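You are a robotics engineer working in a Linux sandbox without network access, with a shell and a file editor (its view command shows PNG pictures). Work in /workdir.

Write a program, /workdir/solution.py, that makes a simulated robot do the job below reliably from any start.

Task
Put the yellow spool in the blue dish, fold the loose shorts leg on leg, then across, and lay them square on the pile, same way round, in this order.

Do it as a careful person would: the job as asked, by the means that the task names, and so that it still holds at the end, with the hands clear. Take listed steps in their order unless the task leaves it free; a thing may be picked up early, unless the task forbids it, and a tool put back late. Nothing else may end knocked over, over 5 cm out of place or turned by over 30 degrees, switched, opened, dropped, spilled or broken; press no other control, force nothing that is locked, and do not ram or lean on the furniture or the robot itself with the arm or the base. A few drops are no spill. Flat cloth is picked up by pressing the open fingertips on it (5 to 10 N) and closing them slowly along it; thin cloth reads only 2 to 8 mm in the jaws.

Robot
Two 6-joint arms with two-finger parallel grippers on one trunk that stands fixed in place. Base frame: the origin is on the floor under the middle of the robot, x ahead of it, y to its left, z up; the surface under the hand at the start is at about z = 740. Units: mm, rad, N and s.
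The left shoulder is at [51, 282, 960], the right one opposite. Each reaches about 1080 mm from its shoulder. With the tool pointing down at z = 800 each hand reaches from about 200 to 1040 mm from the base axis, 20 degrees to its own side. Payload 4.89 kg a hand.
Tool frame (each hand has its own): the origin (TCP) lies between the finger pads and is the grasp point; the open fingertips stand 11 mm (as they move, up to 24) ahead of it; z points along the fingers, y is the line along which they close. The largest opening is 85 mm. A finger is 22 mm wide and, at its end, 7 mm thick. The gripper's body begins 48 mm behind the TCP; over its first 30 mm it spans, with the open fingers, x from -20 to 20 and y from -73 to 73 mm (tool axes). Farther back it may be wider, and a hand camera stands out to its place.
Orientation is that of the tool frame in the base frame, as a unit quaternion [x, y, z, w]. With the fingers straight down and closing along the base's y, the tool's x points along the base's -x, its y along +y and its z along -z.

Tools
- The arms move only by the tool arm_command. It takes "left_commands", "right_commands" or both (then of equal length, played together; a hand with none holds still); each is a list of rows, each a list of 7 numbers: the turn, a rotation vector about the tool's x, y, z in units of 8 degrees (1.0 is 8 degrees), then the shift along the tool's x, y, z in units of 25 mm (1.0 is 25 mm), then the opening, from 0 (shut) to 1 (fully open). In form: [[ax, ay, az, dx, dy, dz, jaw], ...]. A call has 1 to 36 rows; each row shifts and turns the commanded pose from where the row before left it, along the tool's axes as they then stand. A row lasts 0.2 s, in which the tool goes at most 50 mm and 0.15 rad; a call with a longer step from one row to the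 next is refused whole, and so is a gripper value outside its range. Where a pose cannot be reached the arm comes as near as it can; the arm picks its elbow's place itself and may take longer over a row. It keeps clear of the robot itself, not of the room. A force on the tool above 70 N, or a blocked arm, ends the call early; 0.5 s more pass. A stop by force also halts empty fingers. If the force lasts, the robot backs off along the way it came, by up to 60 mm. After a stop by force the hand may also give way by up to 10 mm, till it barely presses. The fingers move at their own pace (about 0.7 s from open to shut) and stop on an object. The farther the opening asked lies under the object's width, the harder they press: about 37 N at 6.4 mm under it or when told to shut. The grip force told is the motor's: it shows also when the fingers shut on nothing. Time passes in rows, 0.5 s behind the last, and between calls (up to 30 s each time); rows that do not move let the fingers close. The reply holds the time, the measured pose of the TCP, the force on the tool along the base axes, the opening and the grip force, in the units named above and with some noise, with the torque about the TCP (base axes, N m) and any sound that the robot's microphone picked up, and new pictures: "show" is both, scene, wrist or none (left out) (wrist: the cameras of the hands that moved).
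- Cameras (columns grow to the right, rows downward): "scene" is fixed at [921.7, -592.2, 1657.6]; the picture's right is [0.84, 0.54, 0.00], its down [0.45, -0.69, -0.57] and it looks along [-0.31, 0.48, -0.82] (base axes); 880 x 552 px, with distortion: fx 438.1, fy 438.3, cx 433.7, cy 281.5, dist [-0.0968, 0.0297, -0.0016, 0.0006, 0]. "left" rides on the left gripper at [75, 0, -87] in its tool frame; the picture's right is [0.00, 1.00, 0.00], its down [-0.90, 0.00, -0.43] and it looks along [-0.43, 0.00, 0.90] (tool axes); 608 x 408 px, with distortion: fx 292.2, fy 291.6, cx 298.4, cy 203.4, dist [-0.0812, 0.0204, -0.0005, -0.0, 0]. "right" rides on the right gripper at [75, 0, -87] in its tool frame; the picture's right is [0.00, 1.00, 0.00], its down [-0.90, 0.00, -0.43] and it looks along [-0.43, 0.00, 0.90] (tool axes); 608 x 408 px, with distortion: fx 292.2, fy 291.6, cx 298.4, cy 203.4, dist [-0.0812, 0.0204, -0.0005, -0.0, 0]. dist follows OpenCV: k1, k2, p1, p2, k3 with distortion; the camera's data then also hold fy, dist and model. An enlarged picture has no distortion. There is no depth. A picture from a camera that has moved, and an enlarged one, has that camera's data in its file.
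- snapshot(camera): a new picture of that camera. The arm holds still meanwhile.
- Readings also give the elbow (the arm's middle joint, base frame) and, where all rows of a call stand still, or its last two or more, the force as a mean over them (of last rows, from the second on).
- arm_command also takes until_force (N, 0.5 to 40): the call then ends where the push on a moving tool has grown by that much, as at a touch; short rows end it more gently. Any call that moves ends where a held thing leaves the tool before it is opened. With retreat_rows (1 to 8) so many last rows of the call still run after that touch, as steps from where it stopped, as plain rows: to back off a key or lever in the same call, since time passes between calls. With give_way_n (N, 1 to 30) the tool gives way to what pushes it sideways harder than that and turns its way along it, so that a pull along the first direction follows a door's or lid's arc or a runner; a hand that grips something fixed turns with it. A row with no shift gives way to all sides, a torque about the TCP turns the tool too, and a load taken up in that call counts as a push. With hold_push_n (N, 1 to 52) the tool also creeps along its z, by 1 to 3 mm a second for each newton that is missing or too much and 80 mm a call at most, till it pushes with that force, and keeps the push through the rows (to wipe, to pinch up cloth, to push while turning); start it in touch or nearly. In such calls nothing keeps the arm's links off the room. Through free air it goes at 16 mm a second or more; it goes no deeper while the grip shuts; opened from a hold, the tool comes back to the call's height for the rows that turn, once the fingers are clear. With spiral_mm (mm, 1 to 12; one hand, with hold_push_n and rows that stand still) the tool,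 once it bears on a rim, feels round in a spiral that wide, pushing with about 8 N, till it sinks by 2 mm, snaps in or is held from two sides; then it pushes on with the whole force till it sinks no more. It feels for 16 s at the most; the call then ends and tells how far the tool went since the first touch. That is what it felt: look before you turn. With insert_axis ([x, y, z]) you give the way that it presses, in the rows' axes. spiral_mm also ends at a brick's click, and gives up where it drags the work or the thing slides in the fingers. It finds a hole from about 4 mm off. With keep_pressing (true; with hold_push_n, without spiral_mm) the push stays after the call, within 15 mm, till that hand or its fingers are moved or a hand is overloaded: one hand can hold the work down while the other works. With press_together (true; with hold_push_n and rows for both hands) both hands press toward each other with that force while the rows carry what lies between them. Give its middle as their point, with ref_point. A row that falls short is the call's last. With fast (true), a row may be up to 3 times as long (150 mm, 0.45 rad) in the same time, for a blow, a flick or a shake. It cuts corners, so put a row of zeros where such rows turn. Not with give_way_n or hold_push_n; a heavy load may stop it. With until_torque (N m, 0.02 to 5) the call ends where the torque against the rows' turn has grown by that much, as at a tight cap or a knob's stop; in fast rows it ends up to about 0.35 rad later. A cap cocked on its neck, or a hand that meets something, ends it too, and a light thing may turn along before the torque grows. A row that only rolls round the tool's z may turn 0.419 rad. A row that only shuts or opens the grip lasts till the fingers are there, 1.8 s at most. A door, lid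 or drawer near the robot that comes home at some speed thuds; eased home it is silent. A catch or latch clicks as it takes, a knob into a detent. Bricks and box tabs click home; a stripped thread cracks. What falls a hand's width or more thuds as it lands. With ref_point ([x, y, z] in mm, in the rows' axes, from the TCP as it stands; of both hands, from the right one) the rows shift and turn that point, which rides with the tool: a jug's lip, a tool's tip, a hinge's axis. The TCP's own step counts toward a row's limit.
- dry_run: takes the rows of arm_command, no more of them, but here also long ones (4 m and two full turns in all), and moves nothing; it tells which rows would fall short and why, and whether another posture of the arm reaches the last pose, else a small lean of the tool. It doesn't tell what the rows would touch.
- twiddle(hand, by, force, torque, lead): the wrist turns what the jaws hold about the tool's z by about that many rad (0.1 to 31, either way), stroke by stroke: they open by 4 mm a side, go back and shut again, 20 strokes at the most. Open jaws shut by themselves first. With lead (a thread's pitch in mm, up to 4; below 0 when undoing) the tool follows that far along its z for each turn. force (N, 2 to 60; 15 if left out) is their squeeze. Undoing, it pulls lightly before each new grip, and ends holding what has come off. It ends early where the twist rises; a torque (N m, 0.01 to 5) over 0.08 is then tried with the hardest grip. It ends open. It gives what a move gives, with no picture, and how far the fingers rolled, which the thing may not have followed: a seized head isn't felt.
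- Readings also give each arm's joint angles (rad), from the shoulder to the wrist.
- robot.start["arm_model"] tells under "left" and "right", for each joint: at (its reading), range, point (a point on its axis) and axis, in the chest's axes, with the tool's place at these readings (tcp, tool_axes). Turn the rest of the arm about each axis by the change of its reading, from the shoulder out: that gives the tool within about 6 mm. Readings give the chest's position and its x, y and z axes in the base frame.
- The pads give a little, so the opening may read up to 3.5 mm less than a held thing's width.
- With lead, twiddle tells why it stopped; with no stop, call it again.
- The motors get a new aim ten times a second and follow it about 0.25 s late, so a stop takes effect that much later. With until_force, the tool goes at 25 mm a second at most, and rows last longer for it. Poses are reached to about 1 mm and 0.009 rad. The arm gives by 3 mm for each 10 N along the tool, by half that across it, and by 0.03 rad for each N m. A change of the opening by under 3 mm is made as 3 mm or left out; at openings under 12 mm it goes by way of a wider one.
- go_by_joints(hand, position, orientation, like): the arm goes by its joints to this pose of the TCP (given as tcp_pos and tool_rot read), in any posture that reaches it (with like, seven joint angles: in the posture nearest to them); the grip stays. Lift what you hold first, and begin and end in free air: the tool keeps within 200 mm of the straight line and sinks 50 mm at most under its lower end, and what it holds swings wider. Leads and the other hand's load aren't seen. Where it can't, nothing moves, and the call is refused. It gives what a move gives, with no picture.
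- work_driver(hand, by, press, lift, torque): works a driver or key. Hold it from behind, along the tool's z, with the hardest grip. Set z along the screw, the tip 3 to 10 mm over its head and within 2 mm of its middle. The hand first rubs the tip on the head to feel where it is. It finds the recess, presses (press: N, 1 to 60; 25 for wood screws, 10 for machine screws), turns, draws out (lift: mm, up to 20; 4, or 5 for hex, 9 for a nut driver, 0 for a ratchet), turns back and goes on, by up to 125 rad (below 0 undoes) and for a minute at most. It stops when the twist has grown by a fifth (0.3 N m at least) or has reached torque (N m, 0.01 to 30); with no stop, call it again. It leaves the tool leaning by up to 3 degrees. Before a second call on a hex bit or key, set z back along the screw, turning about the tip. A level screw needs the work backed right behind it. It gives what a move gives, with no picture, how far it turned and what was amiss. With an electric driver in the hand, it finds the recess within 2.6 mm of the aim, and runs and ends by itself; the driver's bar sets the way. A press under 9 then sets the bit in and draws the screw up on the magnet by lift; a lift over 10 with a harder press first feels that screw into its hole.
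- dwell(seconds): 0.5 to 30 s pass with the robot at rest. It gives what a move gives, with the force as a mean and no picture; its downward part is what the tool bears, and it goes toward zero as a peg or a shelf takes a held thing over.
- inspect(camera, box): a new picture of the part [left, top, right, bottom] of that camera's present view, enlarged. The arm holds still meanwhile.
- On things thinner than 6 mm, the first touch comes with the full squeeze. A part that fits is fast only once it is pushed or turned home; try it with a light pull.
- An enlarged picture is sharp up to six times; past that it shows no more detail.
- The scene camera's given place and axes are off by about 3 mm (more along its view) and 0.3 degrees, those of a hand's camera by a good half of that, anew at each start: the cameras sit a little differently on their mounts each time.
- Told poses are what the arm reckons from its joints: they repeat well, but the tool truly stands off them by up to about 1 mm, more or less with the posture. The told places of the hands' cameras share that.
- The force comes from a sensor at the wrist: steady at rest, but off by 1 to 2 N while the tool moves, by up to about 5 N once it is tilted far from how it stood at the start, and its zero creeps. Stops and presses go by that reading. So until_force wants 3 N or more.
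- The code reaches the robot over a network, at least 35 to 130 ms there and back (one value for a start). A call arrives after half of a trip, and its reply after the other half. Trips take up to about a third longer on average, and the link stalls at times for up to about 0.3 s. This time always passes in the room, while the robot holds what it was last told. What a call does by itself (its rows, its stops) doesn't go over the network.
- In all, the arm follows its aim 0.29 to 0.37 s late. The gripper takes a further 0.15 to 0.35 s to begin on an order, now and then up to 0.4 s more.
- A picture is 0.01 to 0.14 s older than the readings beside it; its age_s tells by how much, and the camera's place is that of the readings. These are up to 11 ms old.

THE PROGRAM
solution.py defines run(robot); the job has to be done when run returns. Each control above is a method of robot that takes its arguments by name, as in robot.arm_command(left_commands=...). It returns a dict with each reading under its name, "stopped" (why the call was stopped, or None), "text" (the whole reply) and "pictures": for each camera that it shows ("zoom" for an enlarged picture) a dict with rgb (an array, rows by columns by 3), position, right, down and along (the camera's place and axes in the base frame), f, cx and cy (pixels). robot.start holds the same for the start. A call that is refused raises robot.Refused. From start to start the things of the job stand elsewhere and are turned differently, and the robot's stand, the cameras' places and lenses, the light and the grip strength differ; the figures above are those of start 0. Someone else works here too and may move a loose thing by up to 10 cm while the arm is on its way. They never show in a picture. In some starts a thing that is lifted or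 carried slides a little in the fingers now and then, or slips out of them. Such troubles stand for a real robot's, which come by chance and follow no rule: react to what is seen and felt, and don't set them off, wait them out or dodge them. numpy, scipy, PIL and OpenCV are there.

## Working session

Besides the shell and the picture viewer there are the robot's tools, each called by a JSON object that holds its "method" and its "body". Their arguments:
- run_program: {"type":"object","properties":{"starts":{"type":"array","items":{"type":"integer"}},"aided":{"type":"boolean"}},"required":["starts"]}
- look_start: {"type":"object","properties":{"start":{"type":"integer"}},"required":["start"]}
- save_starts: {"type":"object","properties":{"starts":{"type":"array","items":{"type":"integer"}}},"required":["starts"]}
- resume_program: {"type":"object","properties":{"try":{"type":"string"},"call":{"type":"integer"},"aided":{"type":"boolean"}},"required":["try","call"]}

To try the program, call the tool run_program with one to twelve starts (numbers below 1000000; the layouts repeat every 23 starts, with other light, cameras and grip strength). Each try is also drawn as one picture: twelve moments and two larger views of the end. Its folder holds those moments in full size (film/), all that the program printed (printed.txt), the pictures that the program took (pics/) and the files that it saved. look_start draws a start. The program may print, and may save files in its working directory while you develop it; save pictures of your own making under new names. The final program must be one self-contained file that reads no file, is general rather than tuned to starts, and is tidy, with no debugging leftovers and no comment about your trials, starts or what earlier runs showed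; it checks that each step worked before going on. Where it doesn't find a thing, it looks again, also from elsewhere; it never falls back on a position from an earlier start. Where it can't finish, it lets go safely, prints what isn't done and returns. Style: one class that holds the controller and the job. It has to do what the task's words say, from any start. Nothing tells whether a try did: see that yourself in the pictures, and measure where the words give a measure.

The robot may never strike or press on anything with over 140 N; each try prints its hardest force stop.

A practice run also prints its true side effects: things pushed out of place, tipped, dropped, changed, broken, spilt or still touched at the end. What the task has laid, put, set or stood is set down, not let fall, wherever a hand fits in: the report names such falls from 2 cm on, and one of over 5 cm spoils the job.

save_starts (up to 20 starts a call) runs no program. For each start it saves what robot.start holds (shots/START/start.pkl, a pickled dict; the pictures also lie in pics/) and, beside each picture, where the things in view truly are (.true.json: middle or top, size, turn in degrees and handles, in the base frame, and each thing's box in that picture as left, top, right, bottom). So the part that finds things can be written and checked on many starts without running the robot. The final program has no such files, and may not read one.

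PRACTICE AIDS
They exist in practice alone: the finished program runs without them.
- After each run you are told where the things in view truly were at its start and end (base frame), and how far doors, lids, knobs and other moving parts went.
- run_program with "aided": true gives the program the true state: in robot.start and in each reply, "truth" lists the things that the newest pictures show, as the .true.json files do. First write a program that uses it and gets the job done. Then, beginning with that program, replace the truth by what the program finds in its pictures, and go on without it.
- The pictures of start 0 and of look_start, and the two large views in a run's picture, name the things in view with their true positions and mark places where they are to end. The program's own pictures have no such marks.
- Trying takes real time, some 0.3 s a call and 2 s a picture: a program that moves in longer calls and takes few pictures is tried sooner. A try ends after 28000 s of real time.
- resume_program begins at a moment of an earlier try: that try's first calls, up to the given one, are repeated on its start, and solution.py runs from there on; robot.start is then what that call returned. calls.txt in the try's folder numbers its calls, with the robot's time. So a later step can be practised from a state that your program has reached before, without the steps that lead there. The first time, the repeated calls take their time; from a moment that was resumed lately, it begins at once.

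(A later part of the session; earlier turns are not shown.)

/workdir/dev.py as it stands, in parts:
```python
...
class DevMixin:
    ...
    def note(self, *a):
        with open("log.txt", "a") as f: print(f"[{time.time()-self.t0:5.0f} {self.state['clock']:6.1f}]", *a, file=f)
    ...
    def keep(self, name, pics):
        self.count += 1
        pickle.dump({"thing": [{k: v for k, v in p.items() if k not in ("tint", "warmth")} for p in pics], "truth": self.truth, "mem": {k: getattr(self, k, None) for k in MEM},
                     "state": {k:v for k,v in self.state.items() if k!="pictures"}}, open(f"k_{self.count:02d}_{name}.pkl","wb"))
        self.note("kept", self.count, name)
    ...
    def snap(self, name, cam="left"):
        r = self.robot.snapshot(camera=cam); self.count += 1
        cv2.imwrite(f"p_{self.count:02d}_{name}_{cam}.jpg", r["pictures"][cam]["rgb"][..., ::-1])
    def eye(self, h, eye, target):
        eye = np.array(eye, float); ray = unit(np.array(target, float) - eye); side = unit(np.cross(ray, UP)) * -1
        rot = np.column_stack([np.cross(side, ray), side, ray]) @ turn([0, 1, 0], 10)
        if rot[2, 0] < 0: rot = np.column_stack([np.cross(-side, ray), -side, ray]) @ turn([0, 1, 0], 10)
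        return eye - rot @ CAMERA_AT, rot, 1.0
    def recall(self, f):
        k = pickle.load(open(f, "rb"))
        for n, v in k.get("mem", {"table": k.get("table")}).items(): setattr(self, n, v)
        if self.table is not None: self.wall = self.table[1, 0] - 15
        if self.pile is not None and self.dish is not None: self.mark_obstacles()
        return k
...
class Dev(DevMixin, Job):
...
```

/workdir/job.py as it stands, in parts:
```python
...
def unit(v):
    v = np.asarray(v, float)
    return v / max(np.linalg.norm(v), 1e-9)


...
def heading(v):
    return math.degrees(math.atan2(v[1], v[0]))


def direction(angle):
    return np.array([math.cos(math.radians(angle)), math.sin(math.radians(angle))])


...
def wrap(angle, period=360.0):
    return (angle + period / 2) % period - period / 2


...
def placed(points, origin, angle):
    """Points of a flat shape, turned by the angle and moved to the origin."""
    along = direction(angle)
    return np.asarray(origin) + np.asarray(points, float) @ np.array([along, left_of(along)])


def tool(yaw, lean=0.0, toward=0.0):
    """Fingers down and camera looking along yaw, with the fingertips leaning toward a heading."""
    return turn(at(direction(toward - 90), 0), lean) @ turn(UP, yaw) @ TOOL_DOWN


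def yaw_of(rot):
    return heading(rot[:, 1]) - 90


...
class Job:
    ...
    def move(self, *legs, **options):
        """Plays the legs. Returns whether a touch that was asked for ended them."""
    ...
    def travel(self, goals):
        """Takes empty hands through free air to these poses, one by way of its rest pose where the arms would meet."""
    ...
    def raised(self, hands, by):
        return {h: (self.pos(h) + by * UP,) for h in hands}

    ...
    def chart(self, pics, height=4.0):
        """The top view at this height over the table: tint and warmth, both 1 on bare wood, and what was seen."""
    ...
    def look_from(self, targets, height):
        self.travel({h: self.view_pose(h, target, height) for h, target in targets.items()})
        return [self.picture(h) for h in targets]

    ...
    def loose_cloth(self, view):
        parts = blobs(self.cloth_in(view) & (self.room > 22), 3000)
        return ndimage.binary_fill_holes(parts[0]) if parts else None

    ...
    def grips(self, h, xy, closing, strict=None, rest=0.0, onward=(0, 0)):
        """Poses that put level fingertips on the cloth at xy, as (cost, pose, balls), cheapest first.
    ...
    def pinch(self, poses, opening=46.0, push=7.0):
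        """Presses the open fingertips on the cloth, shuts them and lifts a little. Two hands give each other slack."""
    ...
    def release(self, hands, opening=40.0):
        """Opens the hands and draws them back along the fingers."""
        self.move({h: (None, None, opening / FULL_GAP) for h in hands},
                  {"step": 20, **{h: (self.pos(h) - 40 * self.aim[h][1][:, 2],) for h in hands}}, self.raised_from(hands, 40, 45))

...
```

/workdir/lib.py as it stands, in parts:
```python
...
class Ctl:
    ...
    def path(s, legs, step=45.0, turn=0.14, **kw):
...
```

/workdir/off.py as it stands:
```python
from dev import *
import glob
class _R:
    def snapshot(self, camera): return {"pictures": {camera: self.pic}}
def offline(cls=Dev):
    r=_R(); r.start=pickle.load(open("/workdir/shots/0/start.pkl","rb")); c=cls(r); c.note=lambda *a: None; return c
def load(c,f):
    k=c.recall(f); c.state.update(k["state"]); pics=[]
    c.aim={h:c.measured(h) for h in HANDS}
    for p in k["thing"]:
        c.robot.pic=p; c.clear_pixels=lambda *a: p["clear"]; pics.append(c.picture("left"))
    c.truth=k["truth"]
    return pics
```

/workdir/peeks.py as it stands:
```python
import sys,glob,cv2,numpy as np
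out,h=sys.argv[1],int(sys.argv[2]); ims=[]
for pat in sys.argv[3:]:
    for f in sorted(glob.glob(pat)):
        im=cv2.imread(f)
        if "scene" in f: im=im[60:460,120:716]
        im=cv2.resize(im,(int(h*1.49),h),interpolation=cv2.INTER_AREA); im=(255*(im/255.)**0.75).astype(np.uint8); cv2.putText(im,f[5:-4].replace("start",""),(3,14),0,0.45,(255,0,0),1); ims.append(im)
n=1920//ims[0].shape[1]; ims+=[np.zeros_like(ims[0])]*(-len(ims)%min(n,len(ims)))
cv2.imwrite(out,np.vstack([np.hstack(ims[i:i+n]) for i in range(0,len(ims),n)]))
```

View /workdir/v/s.jpg

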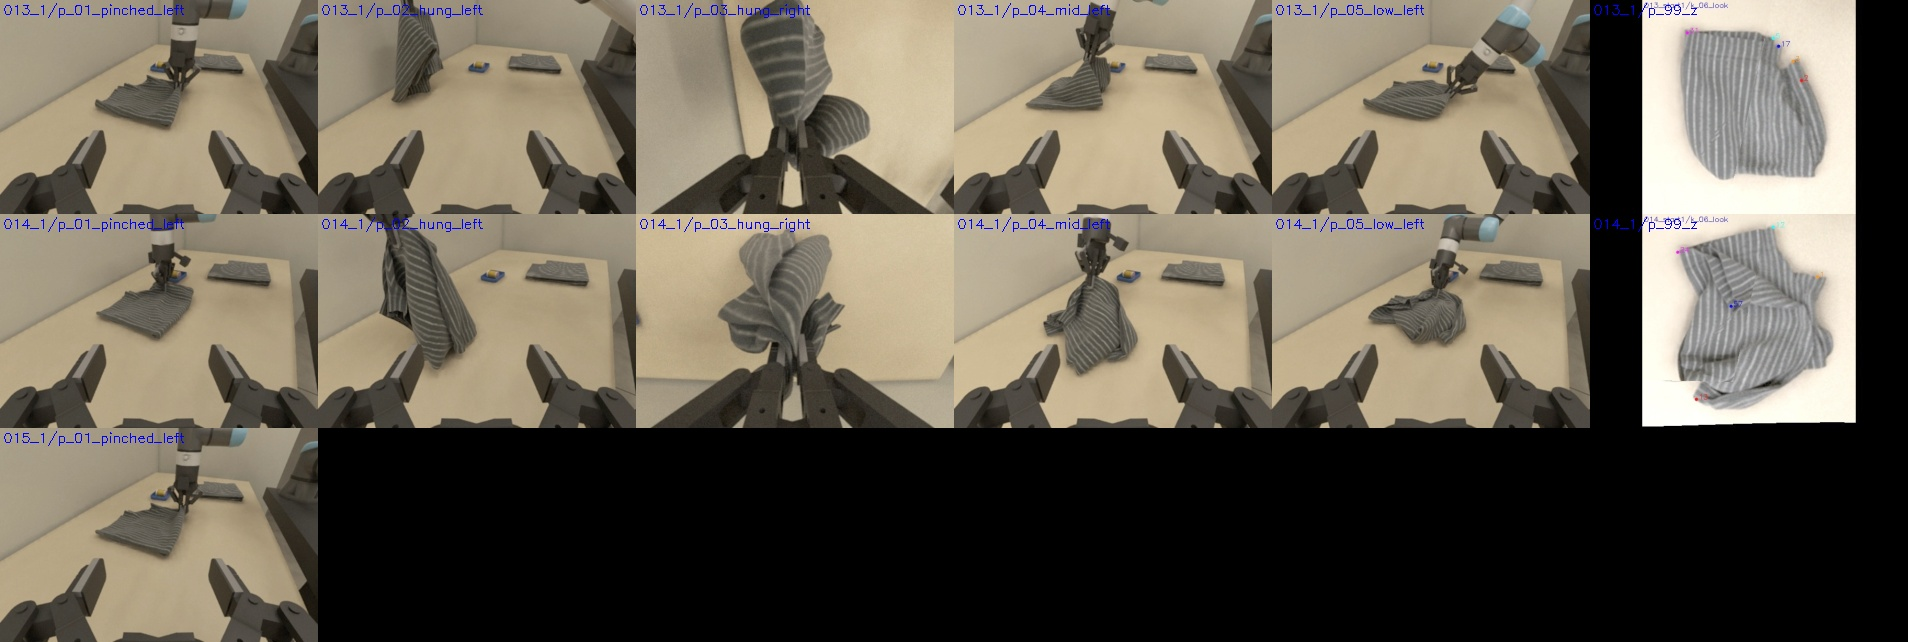

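```bash
cd /workdir && cat > solution.py <<'EOF'
import sys, os, glob
sys.path.insert(0, "/workdir")
from off import *
def run(robot):
    j = Dev(robot)
    q = open("/workdir/queue.txt").read().strip().split("\n"); open("/workdir/queue.txt", "w").write("\n".join(q[1:])); V = eval(q[0]); j.note(V)
    n = int(os.getcwd().split("start")[-1].split("_")[0])
    f = f"/workdir/runs/010_start{n}/k_34_look.pkl"
    c = offline(); pics = load(c, f); cloth = c.loose_cloth(c.chart(pics)); o, a, _ = c.fit(FOLDED, cloth); j.recall(f)
    h = "right"; spot = placed((14, -128), o, a); O, A = j.target
    _, (p, rot), _ = [g for g in j.grips(h, spot, a, rest=8) if abs(wrap(yaw_of(g[1][1]) + 90)) < 45][0]
    j.travel({"left": j.eye("left", (620, 230, 1080), (500, -400, 780))})
    j.pinch({h: (p, rot)}, 75)
    def look(name):
        pics = j.look_from({"right": GRID[j.pile].mean(0)}, 450); j.keep(name, pics)
    def go(xy, z, trail, lean=0):
        return {h: (at(xy, TABLE_TOP + z), tool(trail - 90, lean, trail)), "step": 30}
    if V["kind"] == "flat":
        G, T, legs = spot, spot + 200 * direction(a), []
        for goal in ((420, -100), placed((120, 230), O, A), placed((131, -240), O, A)):
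            for Q in np.linspace(G, goal, 8)[1:]:
                T = Q + 200 * unit(T - Q); legs.append(go(Q, 110, heading(T - Q)))
            G = np.array(goal)
        j.move(*legs[:14]); j.snap("lane"); j.move(*legs[14:18]); j.snap("step"); j.move(*legs[18:]); j.snap("on")
        tr = heading(T - G); j.move(go(G - 28 * direction(tr), 32 + 35, tr, 30)); j.release([h], j.gap(h) + 20); look("dragged")
        mid = placed((131, -135), O, A)
        j.travel({h: (at(mid, TABLE_TOP + 140), tool(30), 1.0)}); j.move({h: (at(mid, TABLE_TOP + 32 + 30),), "step": 20})
        j.move({"rows": 2}, {h: (None, tool(30 - (tr - A))), "rows": 16}, hold_push_n=8); j.snap("turned")
        j.move(j.raised([h], 60)); look("turned")
    else:
        H, R = V["H"], V["R"]
        G, T, legs = spot, spot + 220 * direction(a), []
        for goal in (placed((100, 330), O, A), placed((150, 40), O, A)):
            for i, Q in enumerate(np.linspace(T, goal, 6)[1:]):
                tr = a + min(1, (len(legs) + 1) / 5) * (A + 100 - a); legs.append(go(Q - R * direction(tr), min(H, 110 + 30 * len(legs)), tr))
            T = np.array(goal)
        j.move(*legs); j.snap("lane")
        legs = [go(placed(t, O, A) - R * direction(A + tr), H + z, A + tr) for t, tr, z in (((190, -30), 115, 20), ((240, -100), 115, 32), ((255, -120), 90, 32), ((260, -128), 60, 32), ((258, -128), 30, 32), ((250, -128), 0, 32))]
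        j.move(*legs[:2]); j.snap("on"); j.move(*legs[2:]); j.snap("turned")
        j.move(go(placed((40, -128), O, A), 32 + 70, A), go(placed((-5, -128), O, A), 32 + 35, A)); j.release([h], j.gap(h) + 20); look("laid")
EOF
cat > queue.txt <<'EOF'
dict(kind="flat")
dict(kind="half", H=160, R=140)
EOF
cat > res.sh <<'EOF'
a=""; for d in "$@"; do for k in $d/k_*.pkl; do b=$(basename $k .pkl); python3 zoom.py $d/p_${b:2}.jpg 220 440 "$k$AT"; python3 -c "
import cv2;f='$d/p_${b:2}.jpg';i=cv2.imread(f);cv2.imwrite(f,cv2.copyMakeBorder(i,0,0,108,108,0))"; done; a="$a $d/p_*"; done; set -f; python3 peeks.py v/s.jpg ${H:-320} $a
EOF
```

```text
(no output)
```

{"method": "resume_program", "body": {"try": "010_start1", "call": 107, "aided": true}}

```text
start 1: the program ran to its end; ended at 240 s after 22 calls; force stops 0; side effects: none; picture: runs/016_start1/film.png
truly, at the start (base frame, mm): yellow spool middle [432.0, -47.0, 758.0], turned 99.0 degrees; fold dish top [698.0, -320.0, 744.0], turned -90.0 degrees; loose pinstripe shorts middle [459.0, 385.0, 776.0], its own corners (two of the hem, then the upper outer ends) [[408.0, 389.0, 741.0], [432.0, 273.0, 741.0], [543.0, 279.0, 744.0], [541.0, 429.0, 742.0]], the middle of its top edge [491.0, 313.0, 741.0], 17% lying open; blue dish middle [698.0, -320.0, 751.0], turned -90.0 degrees
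truly, at the end (base frame, mm): yellow spool middle [698.0, -317.0, 762.0], turned 90.0 degrees; fold dish top [698.0, -320.0, 744.0], turned -90.0 degrees; loose pinstripe shorts middle [432.0, -549.0, 786.0], its own corners (two of the hem, then the upper outer ends) [[586.0, -487.0, 759.0], [581.0, -468.0, 784.0], [480.0, -397.0, 785.0], [516.0, -473.0, 800.0]], the middle of its top edge [364.0, -410.0, 807.0], 25% lying open; folded pinstripe shorts middle [435.0, -541.0, 764.0], turned -82.0 degrees; folded pinstripe shorts middle [420.0, -552.0, 748.0], turned -84.0 degrees
```

{"method": "resume_program", "body": {"try": "010_start1", "call": 107, "aided": true}}

```text
start 1: the program ran to its end; ended at 234 s after 15 calls; force stops 0; side effects: none; picture: runs/017_start1/film.png
truly, at the start (base frame, mm): yellow spool middle [432.0, -47.0, 758.0], turned 99.0 degrees; fold dish top [698.0, -320.0, 744.0], turned -90.0 degrees; loose pinstripe shorts middle [459.0, 385.0, 776.0], its own corners (two of the hem, then the upper outer ends) [[408.0, 389.0, 741.0], [432.0, 273.0, 741.0], [543.0, 279.0, 744.0], [541.0, 429.0, 742.0]], the middle of its top edge [491.0, 313.0, 741.0], 17% lying open; blue dish middle [698.0, -320.0, 751.0], turned -90.0 degrees
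truly, at the end (base frame, mm): yellow spool middle [698.0, -317.0, 762.0], turned 90.0 degrees; fold dish top [698.0, -320.0, 744.0], turned -90.0 degrees; loose pinstripe shorts middle [396.0, -553.0, 792.0], its own corners (two of the hem, then the upper outer ends) [[484.0, -676.0, 786.0], [500.0, -654.0, 791.0], [551.0, -530.0, 775.0], [522.0, -552.0, 790.0]], the middle of its top edge [415.0, -444.0, 785.0], 19% lying open; folded pinstripe shorts middle [435.0, -541.0, 764.0], turned -82.0 degrees; folded pinstripe shorts middle [420.0, -552.0, 748.0], turned -84.0 degrees
```

```bash
cd /workdir; AT=@435,-541,785 bash res.sh runs/01[67]_*; grep -h "hold_push" runs/01[67]*/log.txt | cut -c1-150
```

```text
[   51  211.3]  cmd 8 {'hold_push_n': 7.0} R[531, -1, 774] g10.7 F[0.8, 0.2, 9.7] miss 1  
[  318  236.8]  cmd 18 {'hold_push_n': 8} R[429, -534, 790] g87.0 F[0.8, -1.5, 6.2] miss 12  
[   74  211.2]  cmd 8 {'hold_push_n': 7.0} R[531, -1, 774] g10.4 F[1.1, -0.4, 9.3] miss 2  
```

View /workdir/v/s.jpg

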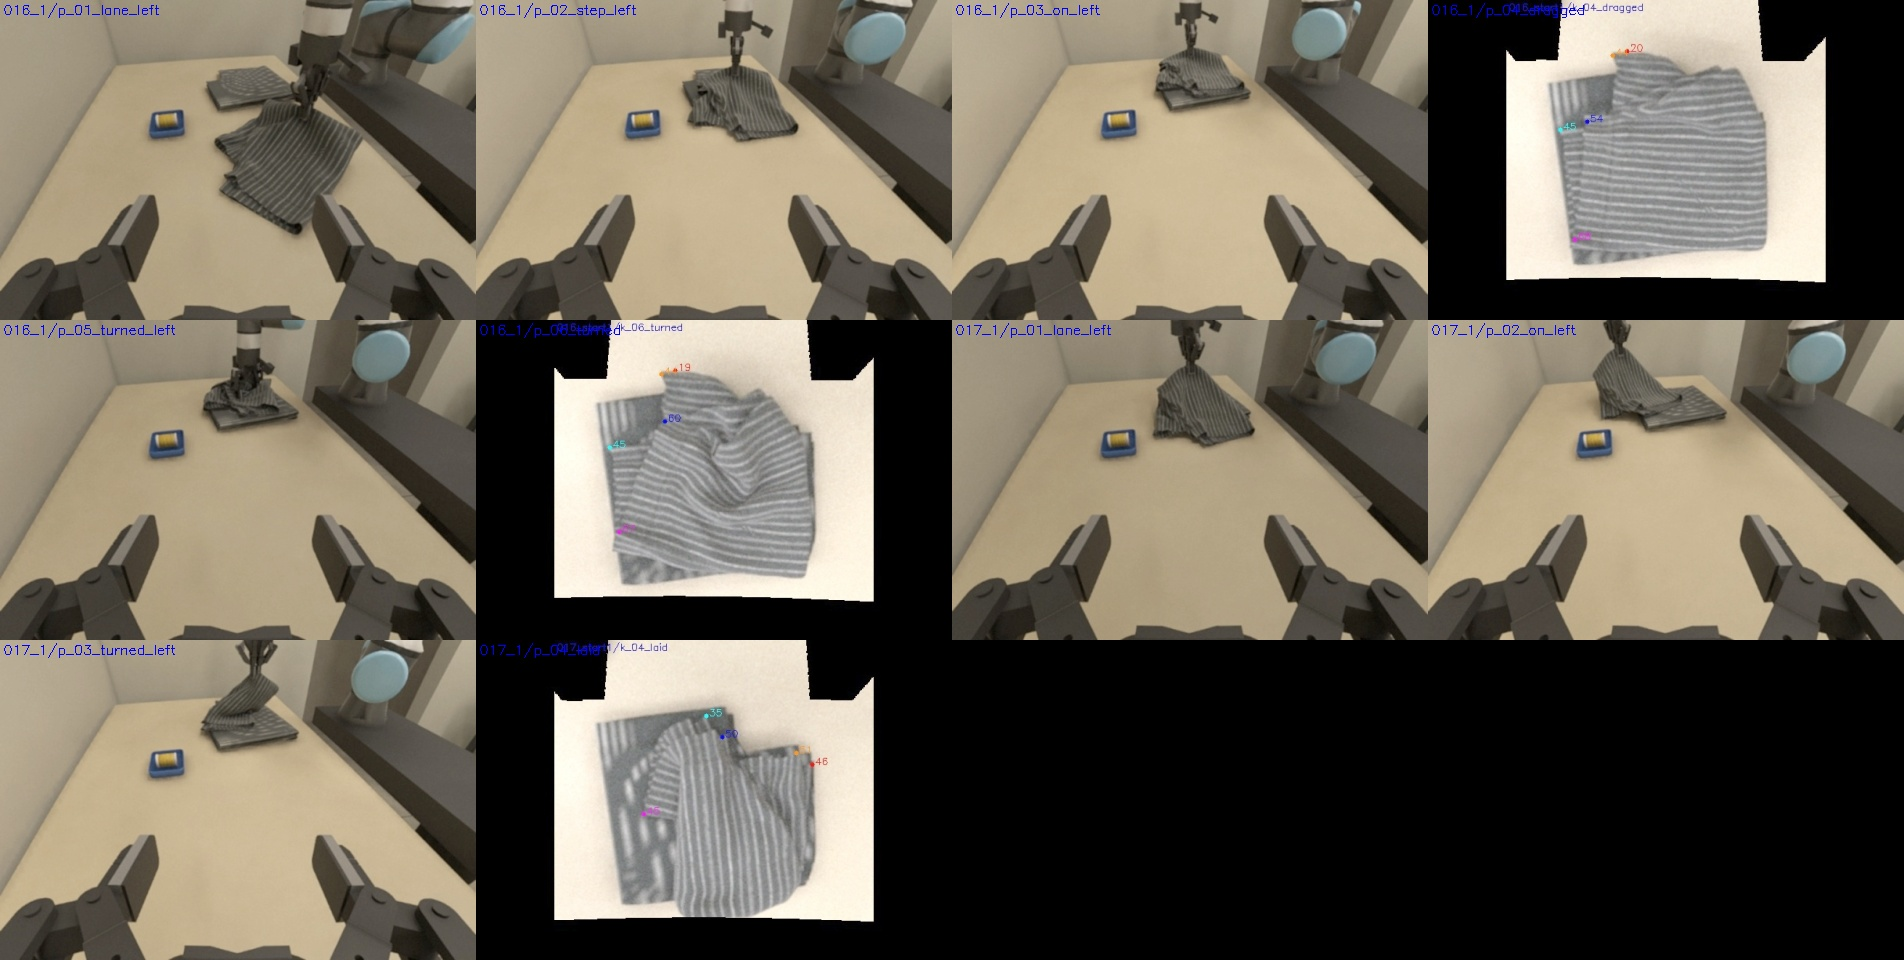

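```bash
cd /workdir && python3 -c "
import cv2,numpy as np
a=cv2.imread('runs/012_start0/film.png'); print(a.shape)
ims=[cv2.imread('runs/011_start1/p_03_hung_left.jpg')[0:220,100:400],cv2.imread('runs/011_start1/p_05_mid_left.jpg')[40:260,130:430],cv2.imread('runs/012_start0/p_05_mid_left.jpg')[40:260,150:450],cv2.imread('runs/012_start0/film/11_223s.png')]
print(ims[-1].shape)
ims=[cv2.resize(i,(600,440),interpolation=cv2.INTER_CUBIC) for i in ims[:3]]
b=a[a.shape[0]*55//100:]; b=cv2.resize(b,(1800,int(b.shape[0]*1800/b.shape[1])))
cv2.imwrite('v/s.jpg',np.vstack([(255*(np.hstack(ims)/255.)**.6).astype(np.uint8),b]))"
```

```text
(1000, 1280, 3)
(400, 640, 3)
```

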